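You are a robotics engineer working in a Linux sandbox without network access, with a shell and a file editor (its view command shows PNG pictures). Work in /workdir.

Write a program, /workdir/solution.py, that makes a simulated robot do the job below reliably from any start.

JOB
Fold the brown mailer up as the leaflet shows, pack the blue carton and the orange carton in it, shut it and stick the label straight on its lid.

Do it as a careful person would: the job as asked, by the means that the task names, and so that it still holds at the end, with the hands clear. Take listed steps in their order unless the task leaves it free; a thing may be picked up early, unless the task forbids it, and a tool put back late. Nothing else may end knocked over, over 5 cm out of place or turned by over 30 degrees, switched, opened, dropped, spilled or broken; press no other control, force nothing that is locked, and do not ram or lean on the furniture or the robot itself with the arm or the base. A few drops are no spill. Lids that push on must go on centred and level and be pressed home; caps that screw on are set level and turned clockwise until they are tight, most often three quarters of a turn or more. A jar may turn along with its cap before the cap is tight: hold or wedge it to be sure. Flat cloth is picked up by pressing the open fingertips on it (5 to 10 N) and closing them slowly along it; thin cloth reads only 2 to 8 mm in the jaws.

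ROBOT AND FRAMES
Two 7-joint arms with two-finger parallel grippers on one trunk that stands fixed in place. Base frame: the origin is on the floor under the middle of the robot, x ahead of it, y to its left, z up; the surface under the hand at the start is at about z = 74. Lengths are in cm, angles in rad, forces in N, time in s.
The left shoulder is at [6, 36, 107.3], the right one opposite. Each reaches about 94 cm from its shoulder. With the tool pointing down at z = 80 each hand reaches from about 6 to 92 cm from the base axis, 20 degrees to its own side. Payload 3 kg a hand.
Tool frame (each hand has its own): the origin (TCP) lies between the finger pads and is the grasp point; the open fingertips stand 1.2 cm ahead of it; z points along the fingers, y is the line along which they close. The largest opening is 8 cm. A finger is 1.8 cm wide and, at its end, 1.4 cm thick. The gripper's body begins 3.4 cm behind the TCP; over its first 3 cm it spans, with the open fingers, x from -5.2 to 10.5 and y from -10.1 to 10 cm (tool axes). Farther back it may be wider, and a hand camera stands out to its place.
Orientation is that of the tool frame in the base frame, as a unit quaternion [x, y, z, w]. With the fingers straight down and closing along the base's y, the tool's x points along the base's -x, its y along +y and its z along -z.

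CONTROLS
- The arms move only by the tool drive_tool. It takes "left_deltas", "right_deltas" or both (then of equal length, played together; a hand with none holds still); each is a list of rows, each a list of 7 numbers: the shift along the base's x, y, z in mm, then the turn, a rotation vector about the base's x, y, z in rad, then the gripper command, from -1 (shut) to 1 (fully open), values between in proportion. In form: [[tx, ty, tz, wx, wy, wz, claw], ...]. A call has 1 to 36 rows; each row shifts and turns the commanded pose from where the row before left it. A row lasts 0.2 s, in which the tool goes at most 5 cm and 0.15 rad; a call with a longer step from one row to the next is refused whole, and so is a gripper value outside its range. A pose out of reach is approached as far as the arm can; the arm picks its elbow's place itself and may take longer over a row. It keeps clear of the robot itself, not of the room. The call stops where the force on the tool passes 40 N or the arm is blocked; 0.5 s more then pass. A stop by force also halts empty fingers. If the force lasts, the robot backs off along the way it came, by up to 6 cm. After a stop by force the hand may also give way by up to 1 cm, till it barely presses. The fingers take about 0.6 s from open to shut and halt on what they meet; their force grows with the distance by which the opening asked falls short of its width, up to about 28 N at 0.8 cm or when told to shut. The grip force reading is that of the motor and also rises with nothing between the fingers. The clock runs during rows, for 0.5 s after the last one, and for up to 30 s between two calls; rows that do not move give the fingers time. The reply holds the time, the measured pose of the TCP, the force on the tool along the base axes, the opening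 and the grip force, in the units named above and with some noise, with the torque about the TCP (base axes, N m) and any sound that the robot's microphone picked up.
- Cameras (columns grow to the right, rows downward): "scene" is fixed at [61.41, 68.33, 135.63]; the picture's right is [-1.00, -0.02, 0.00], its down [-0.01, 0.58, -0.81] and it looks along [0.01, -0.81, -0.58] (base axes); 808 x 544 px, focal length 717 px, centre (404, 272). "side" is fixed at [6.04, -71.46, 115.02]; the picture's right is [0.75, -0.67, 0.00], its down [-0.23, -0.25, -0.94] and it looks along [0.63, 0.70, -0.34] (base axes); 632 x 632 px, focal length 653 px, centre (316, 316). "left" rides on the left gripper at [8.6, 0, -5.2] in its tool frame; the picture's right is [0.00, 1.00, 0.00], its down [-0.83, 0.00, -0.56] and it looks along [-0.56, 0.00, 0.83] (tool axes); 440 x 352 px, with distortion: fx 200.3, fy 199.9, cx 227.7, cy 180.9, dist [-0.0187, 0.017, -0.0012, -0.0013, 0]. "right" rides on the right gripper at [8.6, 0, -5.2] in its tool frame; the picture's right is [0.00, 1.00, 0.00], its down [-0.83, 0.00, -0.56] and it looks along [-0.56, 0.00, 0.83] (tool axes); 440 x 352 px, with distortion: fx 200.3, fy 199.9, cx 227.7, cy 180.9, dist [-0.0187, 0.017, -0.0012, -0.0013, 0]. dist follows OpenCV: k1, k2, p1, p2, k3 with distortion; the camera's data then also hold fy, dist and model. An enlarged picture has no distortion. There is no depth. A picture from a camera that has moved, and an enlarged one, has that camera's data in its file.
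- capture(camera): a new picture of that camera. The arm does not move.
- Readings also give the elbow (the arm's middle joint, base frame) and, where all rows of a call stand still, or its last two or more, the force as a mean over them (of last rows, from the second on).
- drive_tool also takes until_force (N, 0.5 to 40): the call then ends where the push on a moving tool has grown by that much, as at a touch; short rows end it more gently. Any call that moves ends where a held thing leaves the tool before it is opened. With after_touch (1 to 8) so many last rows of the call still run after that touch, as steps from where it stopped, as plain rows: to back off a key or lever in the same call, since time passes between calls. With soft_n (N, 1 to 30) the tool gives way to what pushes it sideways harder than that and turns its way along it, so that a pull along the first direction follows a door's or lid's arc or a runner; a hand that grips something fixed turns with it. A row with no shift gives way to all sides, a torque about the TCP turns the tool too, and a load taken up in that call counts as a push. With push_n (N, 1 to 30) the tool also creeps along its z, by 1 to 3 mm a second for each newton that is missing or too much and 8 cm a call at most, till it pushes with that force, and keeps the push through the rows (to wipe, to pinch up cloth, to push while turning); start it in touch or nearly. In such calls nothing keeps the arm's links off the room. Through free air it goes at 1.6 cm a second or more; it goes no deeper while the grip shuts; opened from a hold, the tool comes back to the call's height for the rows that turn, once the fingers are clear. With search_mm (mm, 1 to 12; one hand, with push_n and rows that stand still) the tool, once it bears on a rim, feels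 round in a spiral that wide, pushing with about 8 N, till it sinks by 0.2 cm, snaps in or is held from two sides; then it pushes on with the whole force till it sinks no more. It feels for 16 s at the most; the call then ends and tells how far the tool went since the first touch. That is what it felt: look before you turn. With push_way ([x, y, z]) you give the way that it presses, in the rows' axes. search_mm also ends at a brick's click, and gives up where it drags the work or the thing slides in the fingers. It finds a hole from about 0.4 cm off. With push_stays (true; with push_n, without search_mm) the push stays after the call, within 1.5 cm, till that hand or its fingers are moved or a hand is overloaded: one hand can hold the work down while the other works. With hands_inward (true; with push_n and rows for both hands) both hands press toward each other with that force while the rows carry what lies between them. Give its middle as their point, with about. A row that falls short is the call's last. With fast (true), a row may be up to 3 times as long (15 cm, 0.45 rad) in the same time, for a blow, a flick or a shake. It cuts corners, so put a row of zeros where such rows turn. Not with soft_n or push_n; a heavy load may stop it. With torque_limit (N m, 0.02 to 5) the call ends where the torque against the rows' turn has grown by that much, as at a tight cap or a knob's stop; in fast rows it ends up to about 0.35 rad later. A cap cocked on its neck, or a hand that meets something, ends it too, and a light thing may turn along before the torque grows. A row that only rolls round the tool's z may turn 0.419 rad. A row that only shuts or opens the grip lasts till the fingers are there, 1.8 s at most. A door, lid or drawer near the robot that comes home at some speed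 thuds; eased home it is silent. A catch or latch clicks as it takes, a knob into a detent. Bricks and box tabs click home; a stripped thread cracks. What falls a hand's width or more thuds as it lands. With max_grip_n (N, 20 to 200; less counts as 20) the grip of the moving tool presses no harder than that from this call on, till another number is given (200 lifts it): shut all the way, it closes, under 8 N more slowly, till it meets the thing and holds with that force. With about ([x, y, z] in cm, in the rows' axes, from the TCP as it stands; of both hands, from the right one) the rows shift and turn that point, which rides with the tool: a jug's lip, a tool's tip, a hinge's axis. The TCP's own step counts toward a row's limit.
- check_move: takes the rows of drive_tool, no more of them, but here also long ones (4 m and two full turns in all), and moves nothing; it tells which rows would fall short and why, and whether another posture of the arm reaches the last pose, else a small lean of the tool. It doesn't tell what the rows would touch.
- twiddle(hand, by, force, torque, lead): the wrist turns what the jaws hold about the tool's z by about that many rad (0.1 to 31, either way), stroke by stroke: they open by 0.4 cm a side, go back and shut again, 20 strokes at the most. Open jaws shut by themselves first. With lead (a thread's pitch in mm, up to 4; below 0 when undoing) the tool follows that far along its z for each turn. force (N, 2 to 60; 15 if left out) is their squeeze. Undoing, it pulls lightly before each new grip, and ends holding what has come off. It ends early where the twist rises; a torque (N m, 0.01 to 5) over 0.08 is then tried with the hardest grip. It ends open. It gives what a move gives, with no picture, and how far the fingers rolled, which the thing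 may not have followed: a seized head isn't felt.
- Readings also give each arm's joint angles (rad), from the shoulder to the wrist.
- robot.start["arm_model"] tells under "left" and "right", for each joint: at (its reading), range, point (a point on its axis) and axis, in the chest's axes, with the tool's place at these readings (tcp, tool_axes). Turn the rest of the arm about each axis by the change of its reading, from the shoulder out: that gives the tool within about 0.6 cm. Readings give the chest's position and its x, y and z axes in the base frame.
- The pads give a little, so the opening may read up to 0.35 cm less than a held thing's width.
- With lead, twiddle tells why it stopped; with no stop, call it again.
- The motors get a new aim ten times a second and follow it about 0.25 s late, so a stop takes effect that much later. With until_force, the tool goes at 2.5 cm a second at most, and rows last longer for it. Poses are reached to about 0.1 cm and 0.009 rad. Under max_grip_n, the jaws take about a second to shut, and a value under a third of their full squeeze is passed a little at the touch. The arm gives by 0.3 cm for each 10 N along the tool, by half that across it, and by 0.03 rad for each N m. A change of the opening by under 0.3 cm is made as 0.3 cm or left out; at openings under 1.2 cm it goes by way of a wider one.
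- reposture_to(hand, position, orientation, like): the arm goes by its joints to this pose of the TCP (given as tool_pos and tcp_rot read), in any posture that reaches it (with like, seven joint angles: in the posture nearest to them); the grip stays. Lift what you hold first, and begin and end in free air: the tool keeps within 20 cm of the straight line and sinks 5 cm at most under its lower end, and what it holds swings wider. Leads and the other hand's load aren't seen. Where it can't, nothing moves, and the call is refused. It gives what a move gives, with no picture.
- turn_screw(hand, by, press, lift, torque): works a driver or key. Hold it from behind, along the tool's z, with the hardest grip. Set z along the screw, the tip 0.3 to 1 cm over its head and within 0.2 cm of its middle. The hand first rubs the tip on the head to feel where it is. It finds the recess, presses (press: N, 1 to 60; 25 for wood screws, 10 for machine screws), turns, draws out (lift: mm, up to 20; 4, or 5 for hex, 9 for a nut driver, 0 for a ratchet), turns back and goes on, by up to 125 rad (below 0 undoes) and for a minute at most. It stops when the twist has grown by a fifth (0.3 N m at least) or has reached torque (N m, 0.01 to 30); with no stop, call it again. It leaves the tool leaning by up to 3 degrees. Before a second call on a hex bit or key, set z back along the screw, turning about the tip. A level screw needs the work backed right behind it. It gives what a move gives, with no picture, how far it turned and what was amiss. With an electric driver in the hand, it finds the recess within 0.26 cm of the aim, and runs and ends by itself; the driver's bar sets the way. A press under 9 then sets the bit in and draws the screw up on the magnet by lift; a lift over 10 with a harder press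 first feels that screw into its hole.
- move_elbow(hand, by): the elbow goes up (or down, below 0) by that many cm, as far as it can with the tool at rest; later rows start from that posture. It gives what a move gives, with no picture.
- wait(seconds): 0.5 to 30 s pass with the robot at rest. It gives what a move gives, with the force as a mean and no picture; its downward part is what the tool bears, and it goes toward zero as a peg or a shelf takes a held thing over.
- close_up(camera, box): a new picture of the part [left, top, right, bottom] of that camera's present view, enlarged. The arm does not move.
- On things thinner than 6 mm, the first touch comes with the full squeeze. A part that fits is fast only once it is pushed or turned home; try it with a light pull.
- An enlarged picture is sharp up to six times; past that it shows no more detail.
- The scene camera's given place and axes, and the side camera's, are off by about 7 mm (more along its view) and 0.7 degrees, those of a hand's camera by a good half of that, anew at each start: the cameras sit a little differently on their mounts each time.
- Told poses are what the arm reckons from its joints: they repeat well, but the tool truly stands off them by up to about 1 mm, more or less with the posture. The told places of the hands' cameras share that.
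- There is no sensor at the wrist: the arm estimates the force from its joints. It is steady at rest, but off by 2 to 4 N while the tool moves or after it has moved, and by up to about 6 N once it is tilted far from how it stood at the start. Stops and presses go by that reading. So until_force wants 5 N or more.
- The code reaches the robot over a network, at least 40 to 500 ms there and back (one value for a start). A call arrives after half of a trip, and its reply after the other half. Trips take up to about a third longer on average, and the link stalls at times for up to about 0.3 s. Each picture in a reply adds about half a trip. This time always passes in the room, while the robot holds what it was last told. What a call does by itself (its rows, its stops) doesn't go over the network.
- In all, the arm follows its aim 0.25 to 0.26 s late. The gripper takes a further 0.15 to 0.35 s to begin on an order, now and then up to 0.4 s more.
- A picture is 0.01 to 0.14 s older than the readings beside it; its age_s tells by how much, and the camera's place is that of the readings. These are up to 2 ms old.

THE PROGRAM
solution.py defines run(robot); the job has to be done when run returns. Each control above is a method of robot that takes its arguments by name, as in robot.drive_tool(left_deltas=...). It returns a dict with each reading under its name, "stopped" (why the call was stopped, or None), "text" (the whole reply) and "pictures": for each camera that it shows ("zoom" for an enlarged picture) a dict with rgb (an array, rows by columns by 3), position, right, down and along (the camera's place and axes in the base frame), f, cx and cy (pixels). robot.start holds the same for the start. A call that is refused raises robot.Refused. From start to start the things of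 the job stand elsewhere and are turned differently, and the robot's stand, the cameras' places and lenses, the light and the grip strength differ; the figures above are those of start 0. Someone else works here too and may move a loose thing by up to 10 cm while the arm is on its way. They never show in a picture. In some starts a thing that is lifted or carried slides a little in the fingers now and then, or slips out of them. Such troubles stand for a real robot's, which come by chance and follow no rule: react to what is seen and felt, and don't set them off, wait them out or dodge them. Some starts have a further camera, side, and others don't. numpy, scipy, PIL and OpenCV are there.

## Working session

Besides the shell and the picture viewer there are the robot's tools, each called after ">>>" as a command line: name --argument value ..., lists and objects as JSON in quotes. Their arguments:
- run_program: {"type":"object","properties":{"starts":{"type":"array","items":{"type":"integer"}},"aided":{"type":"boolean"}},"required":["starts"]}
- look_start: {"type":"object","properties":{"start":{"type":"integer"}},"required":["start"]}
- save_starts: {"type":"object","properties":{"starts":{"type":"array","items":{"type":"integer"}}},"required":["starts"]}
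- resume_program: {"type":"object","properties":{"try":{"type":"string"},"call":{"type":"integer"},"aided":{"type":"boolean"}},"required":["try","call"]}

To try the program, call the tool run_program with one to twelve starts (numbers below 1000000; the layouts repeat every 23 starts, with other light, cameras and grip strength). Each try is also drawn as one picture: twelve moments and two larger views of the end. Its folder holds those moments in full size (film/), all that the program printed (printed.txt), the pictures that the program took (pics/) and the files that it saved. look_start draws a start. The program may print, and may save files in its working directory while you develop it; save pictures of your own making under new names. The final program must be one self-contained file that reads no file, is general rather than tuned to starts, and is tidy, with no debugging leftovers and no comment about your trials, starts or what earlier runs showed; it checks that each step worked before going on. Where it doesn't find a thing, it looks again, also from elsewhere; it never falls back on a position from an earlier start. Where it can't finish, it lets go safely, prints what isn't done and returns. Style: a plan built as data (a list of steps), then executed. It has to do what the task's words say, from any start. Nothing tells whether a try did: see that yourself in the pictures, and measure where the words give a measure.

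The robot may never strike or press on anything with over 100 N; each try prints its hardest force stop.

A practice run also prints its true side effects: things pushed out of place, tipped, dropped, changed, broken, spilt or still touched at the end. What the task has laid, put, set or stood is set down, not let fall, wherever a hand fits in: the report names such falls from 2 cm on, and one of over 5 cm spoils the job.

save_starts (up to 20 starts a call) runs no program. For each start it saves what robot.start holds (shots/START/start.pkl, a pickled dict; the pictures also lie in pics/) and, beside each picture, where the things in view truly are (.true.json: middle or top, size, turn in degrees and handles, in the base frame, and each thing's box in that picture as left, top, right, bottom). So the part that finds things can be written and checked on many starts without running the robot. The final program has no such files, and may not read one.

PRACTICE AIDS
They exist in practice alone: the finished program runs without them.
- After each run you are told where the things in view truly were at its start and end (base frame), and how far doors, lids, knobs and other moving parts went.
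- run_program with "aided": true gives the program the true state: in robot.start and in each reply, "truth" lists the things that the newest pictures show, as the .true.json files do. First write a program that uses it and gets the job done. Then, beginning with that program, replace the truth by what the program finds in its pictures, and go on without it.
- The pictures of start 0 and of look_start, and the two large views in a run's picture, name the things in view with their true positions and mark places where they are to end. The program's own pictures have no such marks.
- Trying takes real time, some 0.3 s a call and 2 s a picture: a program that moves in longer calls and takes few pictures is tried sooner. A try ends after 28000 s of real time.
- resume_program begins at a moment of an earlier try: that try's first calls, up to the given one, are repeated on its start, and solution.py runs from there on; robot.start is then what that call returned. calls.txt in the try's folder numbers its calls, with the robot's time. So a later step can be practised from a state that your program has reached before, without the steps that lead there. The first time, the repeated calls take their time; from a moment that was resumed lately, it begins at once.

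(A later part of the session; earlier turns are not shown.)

```bash
cd /workdir && cat b.py && cat src/p1.py src/p2.py
```

```text
"""b.py [final] | [upto=N] [truth=0] [from=RUNDIR:STEP] [extra=file]"""
import sys,glob,base64,pickle,zlib,py_compile
src=''.join(open(f).read() for f in sorted(glob.glob('src/p*.py')))
cfg={}; extra=''
for a in sys.argv[1:]:
    if a=='final': cfg=None; break
    k,v=a.split('=',1)
    if k=='from':
        d,n=v.split(':'); d=glob.glob(f'runs/{d}*'); assert len(d)==1,d
        raw=open(f'{d[0]}/state_{int(n):02d}.pk','rb').read(); cfg['state']=base64.b64encode(raw).decode(); print('resume',d[0][5:],'call',pickle.loads(zlib.decompress(raw))['n'])
    elif k=='extra': extra=open(v).read()
    elif k=='after': cfg[k]=v
    else: cfg[k]=int(v)
if cfg is not None: src+=f'\nCFG={cfg!r}\n'+open('dev.py').read()+extra
open('solution.py','w').write(src); py_compile.compile('solution.py',doraise=True)
"""Fold a mailer box, pack two cartons in it, shut it and stick a label on its lid.

Lengths are in cm, angles in degrees. Most hand poses are written in the frame of
the thing that is worked on. The mailer's frame has its origin on the table under
the middle of the floor panel, x to the right along the long side, y toward the
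lid and z up. Poses are written for the right hand and mirrored for the left one.
"""
import math
import re
from collections import namedtuple
from contextlib import suppress
from functools import partial
from itertools import product

import cv2
import numpy as np
from scipy import ndimage
from scipy.spatial.transform import Rotation

HANDS = ("left", "right")
SIGN = {"left": -1, "right": 1}
OTHER = {"left": "right", "right": "left"}
X, Y, Z = np.eye(3)


class Trouble(Exception):
    """A step did not come out as it should."""


# ---------------------------------------------------------------- frames and poses

def vec(*values):
    return np.array(values, float)


def cos_sin(angle):
    return math.cos(math.radians(angle)), math.sin(math.radians(angle))


def wrap(angle, period=360):
    return (angle + period / 2) % period - period / 2


def about(axis, angle):
    return Rotation.from_rotvec(np.asarray(axis) * math.radians(angle))


def steps(first, last, stride):
    """Evenly spaced values from first to last, at most a stride apart."""
    return np.linspace(first, last, 1 + max(1, math.ceil(abs(last - first) / stride)))


def attitude(yaw=0, lean_x=0, lean_y=0):
    """A downward hand turned by yaw, its wrist leaning toward the base's x and y."""
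    lean = Rotation.from_rotvec(np.radians([-lean_y, lean_x, 0]))
    return lean * about(Z, yaw) * about(Y, 180)


def yaw_and_lean(hand, rot):
    """The arguments of attitude, with the yaw on the branch this hand's wrist can take."""
    up = -rot.apply(Z)
    across = math.hypot(up[0], up[1])
    lean = up[:2] / max(across, 1e-12) * math.degrees(math.atan2(across, up[2]))
    ahead = -(Rotation.from_rotvec(np.radians([lean[1], -lean[0], 0])) * rot).apply(X)
    middle = 65 * SIGN[hand]
    return vec(middle + wrap(math.degrees(math.atan2(ahead[1], ahead[0])) - middle), *lean)


class Pose(namedtuple("Pose", "at rot gap")):
    """Place and orientation of the tool, and the opening of its fingers."""

    def shifted(self, x=0, y=0, z=0):
        return self._replace(at=self.at + vec(x, y, z))

    def level(self, z):
        return self._replace(at=vec(self.at[0], self.at[1], z))

    def opened(self, gap):
        return self._replace(gap=gap)

    def turned(self, turn, pivot):
        return Pose(pivot + turn.apply(self.at - pivot), turn * self.rot, self.gap)

    def on(self, hand):
        """A right-hand pose as it is for this hand."""
        if hand == "right":
            return self
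        flip = np.diag([-1.0, 1, 1])
        rot = Rotation.from_matrix(flip @ self.rot.as_matrix() @ np.diag([1.0, -1, 1]))
        return Pose(flip @ self.at, rot, self.gap)


class Frame:
    """An upright frame, given by the x, y, z and yaw of a thing's state."""

    def __init__(self, x, y, z, yaw, **_):
        self.origin, self.turn = vec(x, y, z), about(Z, yaw)

    def point(self, points):
        return self.origin + self.turn.apply(points)

    def local_point(self, points):
        return self.turn.inv().apply(points - self.origin)

    def pose(self, pose):
        return Pose(self.point(pose.at), self.turn * pose.rot, pose.gap)

    def local_pose(self, pose):
        return Pose(self.local_point(pose.at), self.turn.inv() * pose.rot, pose.gap)


# ---------------------------------------------------------------- shapes of the things

CARD = 0.3
CARTON = (4.6, 6.8, 2.2)
LABEL = (5.0, 7.5)
FEEDER_HEIGHT = 7.5

Panel = namedtuple("Panel", "parent hinge axis corners")


def prism(outline, low, high):
    return np.array([(x, y, z) for z in (low, high) for x, y in outline], float)


def rectangle(left, right, front, back):
    return [(left, front), (right, front), (right, back), (left, back)]


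def cut_blank():
    """The mailer's convex panels as they lie flat, each hinged to an earlier one."""
    panels = {}

    def add(name, parent, hinge, axis, outline):
        panels[name] = Panel(parent, vec(*hinge, CARD / 2), vec(*axis, 0), prism(outline, 0, CARD))

    add("floor", None, (0, 0), (1, 0), rectangle(-8.87, 8.87, -5.42, 5.42))
    add("front", "floor", (0, -5.42), (-1, 0), rectangle(-8.55, 8.55, -10.7, -5.42))
    add("back", "floor", (0, 5.42), (1, 0), rectangle(-8.55, 8.55, 5.42, 10.7))
    add("lid", "back", (0, 10.7), (1, 0), rectangle(-7.75, 7.75, 10.7, 21.15))
    tuck = [(7.25, 21.15), (7.25, 23.6), (7.07, 24.5), (6.58, 25.23), (5.85, 25.72), (4.95, 25.9)]
    add("tuck", "lid", (0, 21.15), (1, 0), [(s * x, y) for s in (1, -1) for x, y in tuck])
    ear = [(8.55, 5.7), (13.15, 5.7), (13.55, 6.1), (13.55, 8.9), (11, 10.4), (8.55, 10.5)]
    wing = [(7.75, 20.65), (12.1, 19.05), (12.1, 15.5), (11.1, 13.6), (9.35, 11.6), (7.75, 10.8)]
    inner = [(14.83, -5.2), (20.1, -4.85), (20.1, 4.85), (14.83, 5.2)]
    for side, s in SIGN.items():
        for name, parent, hinge, outline in (
                ("front ear", "front", 8.55, [(x, -y) for x, y in ear]),
                ("back ear", "back", 8.55, ear),
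                ("outer", "floor", 8.87, rectangle(8.87, 14.07, -5.55, 5.55)),
                ("top", f"{side} outer", 14.07, rectangle(14.07, 14.83, -5.2, 5.2)),
                ("inner", f"{side} top", 14.83, inner),
                ("wing", "lid", 7.75, wing)):
            add(f"{side} {name}", parent, (s * hinge, 0), (0, -s), [(s * x, y) for x, y in outline])
    return panels


PANELS = cut_blank()


def mailer_solids(state):
    """The corners of every panel in the base frame; the state holds the folds by name."""
    frame = Frame(state["x"], state["y"], state["z"], state["yaw"])
    placed = {None: (frame.turn.as_matrix(), frame.origin)}
    solids = []
    for name, panel in PANELS.items():
        turn, origin = placed[panel.parent]
        fold = cv2.Rodrigues(panel.axis * math.radians(state.get(name, 0)))[0]
        turn, origin = turn @ fold, origin + turn @ (panel.hinge - fold @ panel.hinge)
        placed[name] = turn, origin
        solids.append(panel.corners @ turn.T + origin)
    return solids


def block(width, length, height):
    """The solids function of a plain block that stands on its frame's origin."""
    corners = prism(rectangle(-width / 2, width / 2, -length / 2, length / 2), 0, height)
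    return lambda state: [Frame(**state).point(corners)]
```

```bash
cd /workdir && cat src/p3.py src/p4.py
```

```text
# ---------------------------------------------------------------- pictures

COLOURS = {  # ranges of hue, saturation and brightness in a white-balanced picture
    "card": ((20, 55), (0.2, 0.66), (0.08, 1.5)),
    "table": ((135, 190), (0.3, 1.0), (0.08, 1.5)),
    "orange": ((5, 28), (0.58, 1.0), (0.15, 1.5)),
    "blue": ((205, 240), (0.35, 1.0), (0.3, 1.5)),
    "white": ((0, 360), (0.0, 0.16), (0.55, 1.5)),
    "dark": ((0, 360), (0.0, 0.45), (0.0, 0.45)),
}
NEAR = 6.0


def sample(image, pixels):
    """The image's values at these pixels, interpolated."""
    flat = np.ascontiguousarray(pixels, np.float32).reshape(-1, pixels.shape[-2], 2)
    values = cv2.remap(image, flat, None, cv2.INTER_LINEAR, borderMode=cv2.BORDER_REPLICATE)
    return values.reshape(pixels.shape[:-1] + image.shape[2:])


def blobs(mask, least):
    """The mask's connected patches of at least so many pixels, the largest first."""
    count, labels, stats, _ = cv2.connectedComponentsWithStats(mask.astype(np.uint8))
    order = sorted(range(1, count), key=lambda i: -stats[i, cv2.CC_STAT_AREA])
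    return [labels == i for i in order if stats[i, cv2.CC_STAT_AREA] >= least]


def hull_of(mask):
    filled = np.zeros(mask.shape, np.uint8)
    return cv2.fillConvexPoly(filled, cv2.convexHull(cv2.findNonZero(mask.astype(np.uint8))), 1) > 0


class View:
    """A picture, freed of distortion and colour cast, and the camera that took it."""

    def __init__(self, camera, picture, mount=np.zeros(6)):
        self.camera, self.mount = camera, mount
        self.focal = vec(picture["f"], picture.get("fy", picture["f"]))
        self.centre = vec(picture["cx"], picture["cy"]) - 0.5
        self.position = vec(*picture["position"])
        self.axes = np.array([picture["right"], picture["down"], picture["along"]], float)
        rgb = picture["rgb"].astype(np.float32) / 255
        if "dist" in picture:
            lens = np.vstack([np.c_[np.diag(self.focal), self.centre], Z])
            maps = cv2.initUndistortRectifyMap(lens, vec(*picture["dist"]), None, lens,
                                               rgb.shape[1::-1], cv2.CV_32FC1)
            rgb = cv2.remap(rgb, *maps, cv2.INTER_LINEAR, borderMode=cv2.BORDER_REPLICATE)
        _, saturation, value = cv2.split(cv2.cvtColor(rgb, cv2.COLOR_RGB2HSV))
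        greys = rgb[(saturation < 0.2) & (value > 0.25) & (value < 0.95)]
        if len(greys) > 500:
            rgb = rgb / np.median(greys / greys.mean(1, keepdims=True), 0)
        self.rgb = cv2.GaussianBlur(rgb, (0, 0), 0.6)
        self.hsv = cv2.cvtColor(self.rgb, cv2.COLOR_RGB2HSV)
        self.size = vec(*rgb.shape[1::-1])

    def mask(self, colour):
        low, high = np.array(COLOURS[colour]).T
        return ((self.hsv >= low) & (self.hsv <= high)).all(2)

    def placement(self, error=0):
        """The camera's position and axes, its mount being off by a shift and a turn."""
        mount = self.mount + error
        turn = cv2.Rodrigues(np.radians(mount[3:]))[0]
        return self.position + mount[:3] @ self.axes, turn.T @ self.axes

    def project(self, points, error=0):
        position, axes = self.placement(error)
        local = (points - position) @ axes.T
        return self.centre + self.focal * local[..., :2] / np.maximum(local[..., 2:], NEAR)

    def on_plane(self, pixels, height):
        """Where the rays through these pixels meet a level plane."""
        position, axes = self.placement()
        flat = (pixels - self.centre) / self.focal
        rays = np.concatenate([flat, np.ones(flat.shape[:-1] + (1,))], -1) @ axes
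        return position + rays * (height - position[2]) / np.minimum(rays[..., 2:], -1e-3)

    def holds(self, pixels, border=3):
        return ((pixels >= border) & (pixels <= self.size - 1 - border)).all(-1)

    def draw(self, solids):
        mask = np.zeros(self.rgb.shape[:2], np.uint8)
        for corners in solids:
            hull = cv2.convexHull(np.round(self.project(corners) * 16).astype(np.int32))
            cv2.fillConvexPoly(mask, hull, 1, shift=4)
        return mask

    def outline(self, solids, error=0):
        """Samples along the solids' common silhouette: corner pairs, shares and normals."""
        drawn = self.draw(solids).astype(np.float32)
        rows, first = [], 0
        for corners in solids:
            pixels = self.project(corners, error)
            ring = cv2.convexHull(pixels.astype(np.float32), returnPoints=False).ravel()
            for a, b in zip(ring, np.roll(ring, -1)):
                along = pixels[b] - pixels[a]
                length = np.linalg.norm(along)
                if 5 < length < 2000:
                    normal = vec(along[1], -along[0]) / length
                    rows += [(first + a, first + b, share, *normal)
                             for share in steps(2 / length, 1 - 2 / length, 3 / length)]
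            first += len(corners)
        rows = np.array(rows).reshape(-1, 5)
        edges = Edges(rows[:, 0].astype(int), rows[:, 1].astype(int), rows[:, 2:3], rows[:, 3:])
        at = edges.pixels(self.project(np.vstack(solids), error))
        outside = at[:, None] + edges.normal[:, None] * vec(2.5, 4.5)[:, None]
        keep = self.holds(at, 5) & (sample(drawn, outside).max(1) < 0.3) if len(at) else []
        return Edges(*(part[keep] for part in edges))


class Edges(namedtuple("Edges", "first second share normal")):
    def pixels(self, corner_pixels):
        return corner_pixels[self.first] * (1 - self.share) + corner_pixels[self.second] * self.share


def edge_offsets(view, inside, at, normal, reach):
    """How far along each normal the region really ends, or nan where it does not."""
    along = np.arange(-reach, reach + 0.1, 0.5)
    profile = sample(inside, at[:, None] + normal[:, None] * along[:, None])
    ends = (profile[:, :-1] >= 0.5) & (profile[:, 1:] < 0.5)
    distance = np.where(ends, np.abs(along[:-1] + 0.25), np.inf)
    rough = along[distance.argmin(1)] + 0.25
    span = np.arange(-2.75, 2.8, 0.5)
    colours = sample(view.rgb, at[:, None] + normal[:, None] * (rough[:, None] + span)[..., None])
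    tint = colours - colours.mean(2, keepdims=True)
    near, far = tint[:, :2].mean(1), tint[:, -2:].mean(1)
    contrast = np.maximum(((near - far) ** 2).sum(1), 1e-6)
    share = ((tint - far[:, None]) * (near - far)[:, None]).sum(2) / contrast[:, None]
    return np.where(ends.any(1), rough + (share.clip(0, 1).mean(1) - 0.5) * 6, np.nan)


def fit_outline(views, regions, solids_of, state, spread, reaches=(8, 5, 3, 2, 2)):
    """Adjust the state until the model's silhouette lies on the regions' borders.

    spread names the free values and how far each may be off; a name (camera, i) is
    one of the six errors of that camera's mount. Returns the new state and the
    share of the silhouette that was found where the model has it.
    """
    names, prior = list(spread), np.array([state.get(name, 0.0) for name in spread])
    sigma, values, matched = np.array(list(spread.values()), float), prior.copy(), 0.0
    regions = [region.astype(np.float32) for region in regions]

    def error(trial, view):
        return np.array([trial.get((view.camera, i), 0.0) for i in range(6)])

    for reach in reaches:
        trials = [{**state, **dict(zip(names, values + nudge))}
                  for nudge in [0, *np.diag(sigma) * 0.01]]
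        solids = [solids_of(trial) for trial in trials]
        slopes, misses = [], []
        for view, region in zip(views, regions):
            edges = view.outline(solids[0], error(trials[0], view))
            if len(edges.first):
                at = np.array([edges.pixels(view.project(np.vstack(corners), error(trial, view)))
                               for trial, corners in zip(trials, solids)])
                slopes.append(((at[1:] - at[0]) * edges.normal).sum(2).T / 0.01)
                misses.append(edge_offsets(view, region, at[0], edges.normal, reach))
        if not misses:
            break
        slopes, misses = np.vstack(slopes), np.concatenate(misses)
        found = np.isfinite(misses)
        slopes, misses, change = slopes[found], misses[found], np.zeros(len(names))
        for _ in range(4):
            weights = 0.5 / (1 + ((misses - slopes @ change) / (reach / 4)) ** 2) ** 2
            change = np.linalg.solve(slopes.T * weights @ slopes + np.eye(len(names)),
                                     slopes.T * weights @ misses + (prior - values) / sigma)
        values = values + change * sigma
        matched = (np.abs(misses - slopes @ change) < 1.2).sum() / len(found)
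    return {**state, **dict(zip(names, values))}, matched



# ---------------------------------------------------------------- finding things

CELL = 0.5
GRID = np.dstack(np.meshgrid(np.arange(25, 115, CELL), np.arange(-70, 60, CELL), indexing="ij"))
STAMP = np.dstack(np.meshgrid(*[np.arange(-48, 48.1, CELL)] * 2, indexing="ij"))


def from_above(views, colour, height):
    """For each cell of a level plane, how many of the views see this colour there."""
    points = np.dstack([GRID, np.full(GRID.shape[:2], height)])
    votes = np.zeros(GRID.shape[:2], np.float32)
    for view in views:
        pixels = view.project(points)
        votes += view.holds(pixels) & (sample(view.mask(colour).astype(np.float32), pixels) > 0.5)
    return votes


def footprint(solids, grid=GRID):
    mask = np.zeros(grid.shape[:2], np.uint8)
    for corners in solids:
        cells = np.round((corners[:, :2] - grid[0, 0])[:, ::-1] / CELL * 16).astype(np.int32)
        cv2.fillConvexPoly(mask, cv2.convexHull(cells), 1, shift=4)
    return mask > 0


def covered(evidence, solids_of, yaw):
    """For each cell, the sum of the evidence under a shape that stands there."""
    stamp = footprint(solids_of(dict(x=0, y=0, z=0, yaw=yaw)), STAMP)
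    margin = min(np.argwhere(stamp).min(), len(stamp) - 1 - np.argwhere(stamp).max())
    stamp = stamp[margin:len(stamp) - margin, margin:len(stamp) - margin].astype(np.float32)
    return cv2.filter2D(evidence.astype(np.float32), -1, stamp, borderType=cv2.BORDER_CONSTANT)


def best_place(layers, yaws, z):
    """The state in which the layers' shapes cover the most of their evidence, and its area."""
    scores = np.array([sum(covered(*layer, yaw) for layer in layers) for yaw in yaws])
    turn, *cell = np.unravel_index(scores.argmax(), scores.shape)
    x, y = GRID[tuple(cell)]
    return dict(x=x, y=y, z=z, yaw=yaws[turn]), scores.max() * CELL ** 2


def value_at(layer, points):
    return sample(layer.astype(np.float32), (points[..., :2] - GRID[0, 0])[..., ::-1] / CELL)


def closed(mask, size):
    return cv2.morphologyEx(mask.astype(np.uint8), cv2.MORPH_CLOSE, np.ones((size, size))) > 0


def find_table(views, z):
    """The cells of the table top, and the x of its front edge."""
    green = ndimage.binary_opening(from_above(views, "table", z) > 0)
    fronts = GRID[green.argmax(0), 0, 0][green.sum(0) * CELL > 10]
    if len(fronts) * CELL < 30:
        raise Trouble("the table is not in sight")
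    edge = np.percentile(fronts, 35) - CELL / 2
    strip = GRID[green & (GRID[..., 0] > edge + 1) & (GRID[..., 0] < edge + 12)]
    right, left = np.percentile(strip[:, 1], [0.5, 99.5])
    return (GRID[..., 0] > edge) & (GRID[..., 1] > right) & (GRID[..., 1] < left), edge


def find_blank(views, z):
    """Roughly where the flat mailer lies."""
    card, table = (from_above(views, colour, z).clip(0, 1) for colour in ("card", "table"))
    state, area = best_place([(card - table, mailer_solids)], range(-180, 180, 5), z)
    if area < 300:
        raise Trouble("the flat mailer is not in sight")
    return state


def fit_carton(views, state, spread):
    regions = [closed(~(view.mask("table") | view.mask("card")), 5) for view in views]
    return fit_outline(views, regions, block(*CARTON), state, spread, (10, 6, 4, 3, 3))


def find_carton(views, colour, z, within):
    """Where this carton lies: an island of its size and colour among the given cells."""
    covered_up = from_above(views, "table", z + CARTON[2]) == 0
    tinted = (from_above(views, colour, z + CARTON[2] / 2) > 0) & within
    island = covered_up & within & (ndimage.distance_transform_edt(~tinted) * CELL < 4)
    apron = block(CARTON[0] + 5, CARTON[1] + 5, 0)
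    layers = [(island + 0.4 * covered_up, block(*CARTON)), (-0.4 * covered_up, apron)]
    state, area = best_place(layers, range(-90, 90, 10), z)
    if area < 12:
        raise Trouble(f"the {colour} carton is not in sight")
    return fit_carton(views, state, dict(x=1.5, y=1.5, yaw=15))[0]


def feeder_top(label):
    """The top of the feeder on which a label lies, its front end overhanging."""
    return [Frame(**label).point(prism(rectangle(-6, 6, -1.35, 10.45), 0, 0))]


def find_label(views, z, within):
    """Where the label lies on its feeder, searching the given cells."""
    top = z + FEEDER_HEIGHT
    white, dark, green = (from_above(views, c, top) * within for c in ("white", "dark", "table"))
    layers = [(3 * white - dark - green, block(*LABEL, 0)), (dark - 2 * white - green, feeder_top)]
    state, area = best_place(layers, range(-180, 180, 6), top)
    if area < 40:
        raise Trouble("the label is not in sight")
    return state


def fit_label(views, solids_of, state, spread):
    regions = [ndimage.binary_fill_holes(view.mask("white")) for view in views]
    return fit_outline(views, regions, solids_of, state, spread, (14, 8, 5, 3, 3))
```

```bash
cd /workdir && cat src/p5.py src/p6.py
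```

```text
# ---------------------------------------------------------------- the arms

ROW_TIME = 0.2
ROWS_PER_CALL = 36


def shoulder(hand):
    return vec(6, -36 * SIGN[hand])


def spare_reach(hand, pose):
    """How much farther from the shoulder the wrist could go."""
    x, y, z = pose.rot.inv().apply(vec(*shoulder(hand), 107.3) - pose.at).T
    return 71.9 - np.hypot(np.hypot(x, y) - 8.8, z + 21)


def blend(hand, first, last, share):
    """A pose on the way between two poses; the fingers take their last opening at once."""
    start, end = yaw_and_lean(hand, first.rot), yaw_and_lean(hand, last.rot)
    return Pose(first.at + (last.at - first.at) * share,
                attitude(*(start + (end - start) * share)), last.gap)


def duration(hand, first, last, speed, spin):
    turns = [blend(hand, first, last, share).rot for share in np.linspace(0, 1, 7)]
    sharpest = max((b * a.inv()).magnitude() for a, b in zip(turns, turns[1:]))
    return max(np.linalg.norm(last.at - first.at) / speed, math.degrees(sharpest) * 6 / spin)


def row(first, last):
    shift, turn = (last.at - first.at) * 10, (last.rot * first.rot.inv()).as_rotvec()
    return [float(value) for value in (*shift, *turn, np.clip(last.gap / 4 - 1, -1, 1))]


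class Arms:
    """Takes the hands through poses of the base frame and keeps the newest readings."""

    def __init__(self, robot):
        self.robot, self.reading, self.clicks = robot, robot.start, 0
        self.aim = {hand: self.pose(hand) for hand in HANDS}

    def pose(self, hand):
        return Pose(vec(*self.reading[f"{hand}_tool_pos"]),
                    Rotation.from_quat(self.reading[f"{hand}_tcp_rot"]),
                    self.reading[f"{hand}_grip_width"])

    def settle(self, hand):
        """Count the next rows from where the hand really is."""
        self.aim[hand] = self.pose(hand).opened(self.aim[hand].gap)

    def call(self, control, **arguments):
        """Run one control; returns why it ended early, if it did."""
        try:
            reply = control(**arguments)
        except self.robot.Refused as refusal:
            raise Trouble(f"the robot refused: {refusal}") from None
        self.reading = {**self.reading, **reply}
        self.clicks += str(reply.get("heard")).count("click")
        return reply["stopped"] or ("a pose is out of reach" if "out of reach" in reply["text"] else None)

    def move(self, ways, speed=22, spin=42, dwell=0, **options):
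        """Take each hand through its list of poses, the hands keeping step with each other."""
        track = [{hand: self.aim[hand] for hand in ways}]
        for index in range(max(map(len, ways.values()))):
            legs = {hand: (hand, track[-1][hand], way[min(index, len(way) - 1)])
                    for hand, way in ways.items()}
            seconds = max(duration(*leg, speed, spin) for leg in legs.values())
            track += [{hand: blend(*leg, share) for hand, leg in legs.items()}
                      for share in steps(0, 1, ROW_TIME / max(seconds, 1e-3))[1:]]
        track += track[-1:] * round(dwell / ROW_TIME)
        for first in range(0, len(track) - 1, ROWS_PER_CALL):
            part = track[first:first + ROWS_PER_CALL + 1]
            rows = {f"{hand}_deltas": [row(a[hand], b[hand]) for a, b in zip(part, part[1:])]
                    for hand in ways}
            stop = self.call(self.robot.drive_tool, **rows, **options)
            self.aim.update(part[-1])
            if stop:
                for hand in ways:
                    self.settle(hand)
                if "left the tool" not in stop:
                    raise Trouble(stop)
                rest = track[first + int(re.search(r"row (\d+)", stop)[1]):]
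                self.move({hand: [poses[hand] for poses in rest] for hand in ways},
                          speed, spin, **options)
                return

    def feel(self, hand, goal, speed=1.5):
        """Move toward the goal until the hand meets something; tells whether it did."""
        try:
            self.move({hand: [goal]}, speed, until_force=6)
        except Trouble:
            return True
        return False

    def press(self, hand, force, seconds, way=-Z):
        """Push with this force, and keep pushing after the call."""
        rows = [row(self.aim[hand], self.aim[hand])] * min(round(seconds / ROW_TIME), ROWS_PER_CALL)
        stop = self.call(self.robot.drive_tool, **{f"{hand}_deltas": rows}, push_n=force,
                         push_way=[float(part) for part in way], push_stays=True)
        self.settle(hand)
        if stop:
            raise Trouble(stop)

    def ease_off(self, hand, rise=2.5):
        """End a push by lifting the hand."""
        self.move({hand: [self.aim[hand].shifted(z=rise)]}, 10, dwell=0.2)
        self.settle(hand)

    def wait(self, seconds):
        self.call(self.robot.wait, seconds=seconds)

    def square_elbow(self, hand):
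        """Bring the elbow back over the line from shoulder to hand, if it has drifted."""
        joints, aim = self.reading[f"{hand}_joint angles"], self.aim[hand]
        if abs(joints[2]) < 0.3:
            return
        out = aim.at[:2] - shoulder(hand)
        bearing = math.atan2(out[1], out[0])
        roll = bearing - math.radians(yaw_and_lean(hand, aim.rot)[0])
        like = [SIGN[hand] * bearing, 0.2, 0, 1.95, 0, 1.0, SIGN[hand] * roll]
        self.call(self.robot.reposture_to, hand=hand, position=aim.at.tolist(),
                  orientation=aim.rot.as_quat().tolist(), like=like)
        self.settle(hand)

# ---------------------------------------------------------------- hand poses for the folds
# All in the mailer's frame and for the right hand. A fold is 0 when flat and 90 when upright.

FLOOR_EDGE = 5.42
LID_HINGE = vec(0, 5.42, 5.43)
OUTER, INNER = -1, 1


def stance(yaw=0, out=0, back=0):
    """A downward hand, camera in front at yaw 0 and outside at 90, leaning out and back."""
    return about(Z, 90) * attitude(yaw, back, -out)


def fingertips(gap, fingers=(OUTER, INNER), thickness=1.35):
    """The corners of these fingers' end blocks, in the tool frame."""
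    return np.array([(x, finger * (gap / 2 + y), z) for finger in fingers
                     for x in (-0.9, 0.9) for y in (0, thickness) for z in (-0.4, 1.2)])


def touching(point, normal, rot, gap=0, corners=None, soft=0.3):
    """The pose in which the foremost of these corners rest on a plane, near the point."""
    corners = rot.apply(fingertips(gap) if corners is None else corners)
    heights = corners @ normal
    weights = np.exp((heights.min() - heights) / soft)
    contact = weights @ corners / weights.sum()
    return Pose(point - contact + normal * (contact @ normal - heights.min()), rot, gap)


def on_wall(end, fold, x, reach):
    """A point on the outside of the front (end -1) or back (end 1) wall, and its normal."""
    c, s = cos_sin(fold)
    normal = vec(0, end * s, -c)
    return vec(x, end * (FLOOR_EDGE + reach * c), CARD / 2 + reach * s) + normal * CARD / 2, normal


def on_lid(fold, x, reach, inward=0):
    c, s = cos_sin(fold)
    return LID_HINGE + vec(x, -reach * s - inward * c, reach * c - inward * s)


def on_card(x, y, rot):
    """Open fingertips on a panel that lies flat."""
    return touching(vec(x, y, CARD), Z, rot, 8)


HOME = Pose(vec(24, 0, 20), stance(90, out=20), 8)
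SIDEWAYS = stance(-90, out=68)
ON_FLOOR = on_card(0, -0.8, stance(back=-8))
ON_FLAP = on_card(17, 0, stance(90, out=24))


def ramp(fold):
    """Closed fingers that raise the overhanging front wall from below."""
    lean = np.interp(fold, [40, 110], [25, 35])
    rot = stance(back=-lean)
    if fold < 90 - lean:
        depth = np.interp(fold, [0, 60], [2.2, 1.5])
        return Pose(on_wall(-1, fold, 3, 5.28)[0] - rot.apply([-0.9, 0, 1.2 - depth]), rot, 0)
    return touching(*on_wall(-1, fold, 3, np.interp(fold, [65, 110], [4.05, 4.2])), rot)


def wall_grip(x, fold=88, out=0):
    """Fingers shut on the front wall."""
    c, s = cos_sin(fold)
    return Pose(vec(x, -FLOOR_EDGE - 4 * c, CARD / 2 + 4 * s),
                about(X, 90 - fold) * stance(90, out), 0)


SIDE_GRIP = wall_grip(6, out=24)


def under_wing(fold):
    """Closed fingers that come from the side and raise the back wall by the lid's wing."""
    pose = touching(*on_wall(1, fold, 0, 11.9), SIDEWAYS)
    return pose.shifted(x=11.5 - pose.at[0])


def behind_wing(fold):
    """The same with open fingers, whose back pad gets close to the wing's crease."""
    rot = SIDEWAYS * about(Z, np.interp(fold, [90, 140], [0, 20]))
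    contact = on_wall(1, fold, 0, np.interp(fold, [40, 85, 130], [12.5, 11, 8.3]))
    pose = touching(*contact, rot, 8, fingertips(8, [INNER]))
    return pose.shifted(x=np.interp(fold, [90, 140], [9.9, 10.2]) - pose.at[0])


def over_back_wall(fold):
    return touching(*on_wall(1, fold, 1, 4.3), stance(90, back=25))


def on_ear(end, fold, wall):
    """A finger that sweeps the front (end -1) or back (end 1) ear inward."""
    wall = np.interp(fold, [0, 25, 75, 105, 150], [wall, 90, 88, wall + 2, wall])
    (cw, sw), (c, s) = cos_sin(wall), cos_sin(fold)
    up, inward = vec(0, end * cw, sw), vec(0, -end * sw, cw)
    along, normal = c * X + s * inward, s * X - c * inward
    if end < 0:
        rot, gap, corners = stance(0, 17, -3), 0, fingertips(0)
        height = np.interp(fold, [30, 105, 150], [1.7, 2.6, 2.2])
    else:
        rot = stance(np.interp(fold, [0, 25, 55, 85, 145], [62, 50, 33, 23, 13]),
                     np.interp(fold, [0, 25, 55, 100], [29, 24, 15, 10]),
                     -np.interp(fold, [0, 25, 100, 145], [13, 19, 16, 18]))
        gap, corners, height = 8, fingertips(8, [OUTER]), 2.2
    point = vec(8.55, end * FLOOR_EDGE, CARD / 2) + (height + 0.7) * up + 3.6 * along
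    pose = touching(point + normal * CARD / 2, normal, rot, gap, corners, 0.6)
    return pose.level(height - CARD / 2 - rot.apply(corners)[:, 2].min())


def on_flap(turn, reach, y):
    """A point on the outside of the inner wall, once that has turned so far, and its normal."""
    def heading(angle):
        c, s = cos_sin(angle)
        return vec(c, 0, s)

    outer, normal = min(turn, 90), heading(turn - 90)
    crease = vec(8.87, y, CARD / 2) + 5.2 * heading(outer) + 0.76 * heading((outer + turn) / 2)
    return crease + reach * heading(turn) + normal * CARD / 2, normal


def flap_hook(turn):
    """The outer finger under the side flap, raising it and bending it over the ears."""
    rot = stance(out=np.interp(turn, [0, 65, 110, 180], [42, 22, 18, 20]))
    gap = np.interp(turn, [30, 90], [4.5, 2.2])
    reach = np.interp(turn, [0, 90, 130, 180], [3.7, 3.8, 3.6, 3.1])
    return touching(*on_flap(turn, reach, -0.6), rot, gap, fingertips(gap, [OUTER], 0.7))


def flap_roll(turn):
    """The inner finger rolls the inner wall down while the outer one backs the outer wall."""
    rot, gap = stance(out=np.interp(turn, [80, 120, 190, 250], [22, 14, 12, 0])), 3.0
    contact = on_flap(turn, np.interp(turn, [220, 260], [3.7, 3.05]), -0.4)
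    for _ in range(6):
        pose = touching(*contact, rot, gap, fingertips(gap, [INNER]), 0.4)
        pad = (pose.at + rot.apply(fingertips(gap, [OUTER], 0.7)))[:, 0].min()
        gap = max(gap + np.interp(turn, [185, 220], [9.8, 9.1]) - pad, 4.6 if turn < 190 else 1.1)
    return pose


def astride_side(x, out, gap):
    """Fingers on both faces of a doubled side wall."""
    return Pose(vec(x, -0.4, 3.1), stance(out=out), gap)


def lid_nudge(way, lean):
    """Closed fingers that push the upright lid forward (way 1) or backward (-1) by its wing."""
    return touching(on_lid(way * lean, 9.7, 7.8, -way * CARD / 2),
                    on_lid(way * lean, 0, 0, -way) - LID_HINGE, stance(90, out=26))


def on_wing(fold):
    """The front finger of a sideways hand, sweeping the wing forward."""
    lid = np.interp(fold, [-5, 10, 70, 100, 130], [-5, 5, 2, -6, -10])
    c, s = cos_sin(fold)
    normal = s * X - c * (on_lid(lid, 0, 0, 1) - LID_HINGE)
    point = on_lid(lid, 7.75 + 3.2 * c, 6.6, 3.2 * s) + normal * CARD / 2
    return touching(point, normal, SIDEWAYS, 7, fingertips(7, [OUTER]), 0.5)


def wing_squeeze(gap):
    """Both fingers squeeze the folded wing against the lid."""
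    return Pose(vec(6.1, on_lid(-6, 0, 6.6, (gap - CARD) / 2)[1], on_wing(140).at[2]), SIDEWAYS, gap)


def on_tuck(lid, fold, reach):
    """A point on the outside of the tuck flap, and its normal."""
    c, s = cos_sin(lid + fold)
    normal = vec(0, c, s)
    return on_lid(lid, 0, 10.45) + reach * vec(0, -s, c) + normal * CARD / 2, normal


def tuck_sweep(fold):
    contact = on_tuck(np.interp(fold, [-5, 10], [-5, 6]), fold, 3.1)
    pose = touching(*contact, SIDEWAYS, 7, fingertips(7, [OUTER]), 0.5)
    return pose.shifted(x=6.2 - pose.at[0])


def steer(lid, fold, lean=None):
    """The front fingertip on the tuck flap, the back one on the lid or, with lean, above it."""
    tip = on_tuck(lid, fold, 2.7)[0]
    span = on_lid(lid, 0, 5, -CARD / 2) - tip
    lean = math.degrees(math.atan2(-span[2], span[1])) if lean is None else lean
    gap, (c, s) = np.linalg.norm(span), cos_sin(lean)
    return Pose(tip + vec(-1, gap / 2 * c + 1.2 * s, 1.2 * c - gap / 2 * s), stance(90, back=lean), gap)


def lid_push(lid):
    """The back fingertip alone pushes the lid down."""
    return Pose(on_lid(lid, -1, 5, -CARD / 2) + vec(0, -4, 1.2), stance(90), 8)


BACKSTOP = touching(vec(5.3, 5.57, 4.1), Y, about(Z, 22) * SIDEWAYS, soft=0.1)


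def label_laying(share, x, hang, lean=38):
    """The label's free end touches the shut lid at share 0; at 1 it lies on it."""
    c, s = cos_sin(lean)
    top, clearance = LID_HINGE[2] + CARD / 2, 1.2 * c + 1.35 * s + 0.15
    end = LABEL[1] / 2 - 0.2
    first = vec(x, end - hang * s, top + hang * c)
    last = vec(x, end - hang + clearance / c * (1 - s), top + clearance)
    return Pose(first + (last - first) * share, about(X, lean) * stance(90), 0)


def dab(x, y):
    """Closed fingers that come from the back and side and rest on the shut lid."""
    return touching(vec(x, y, LID_HINGE[2] + CARD / 2), Z, about(Z, 35) * stance(90, out=52))
```

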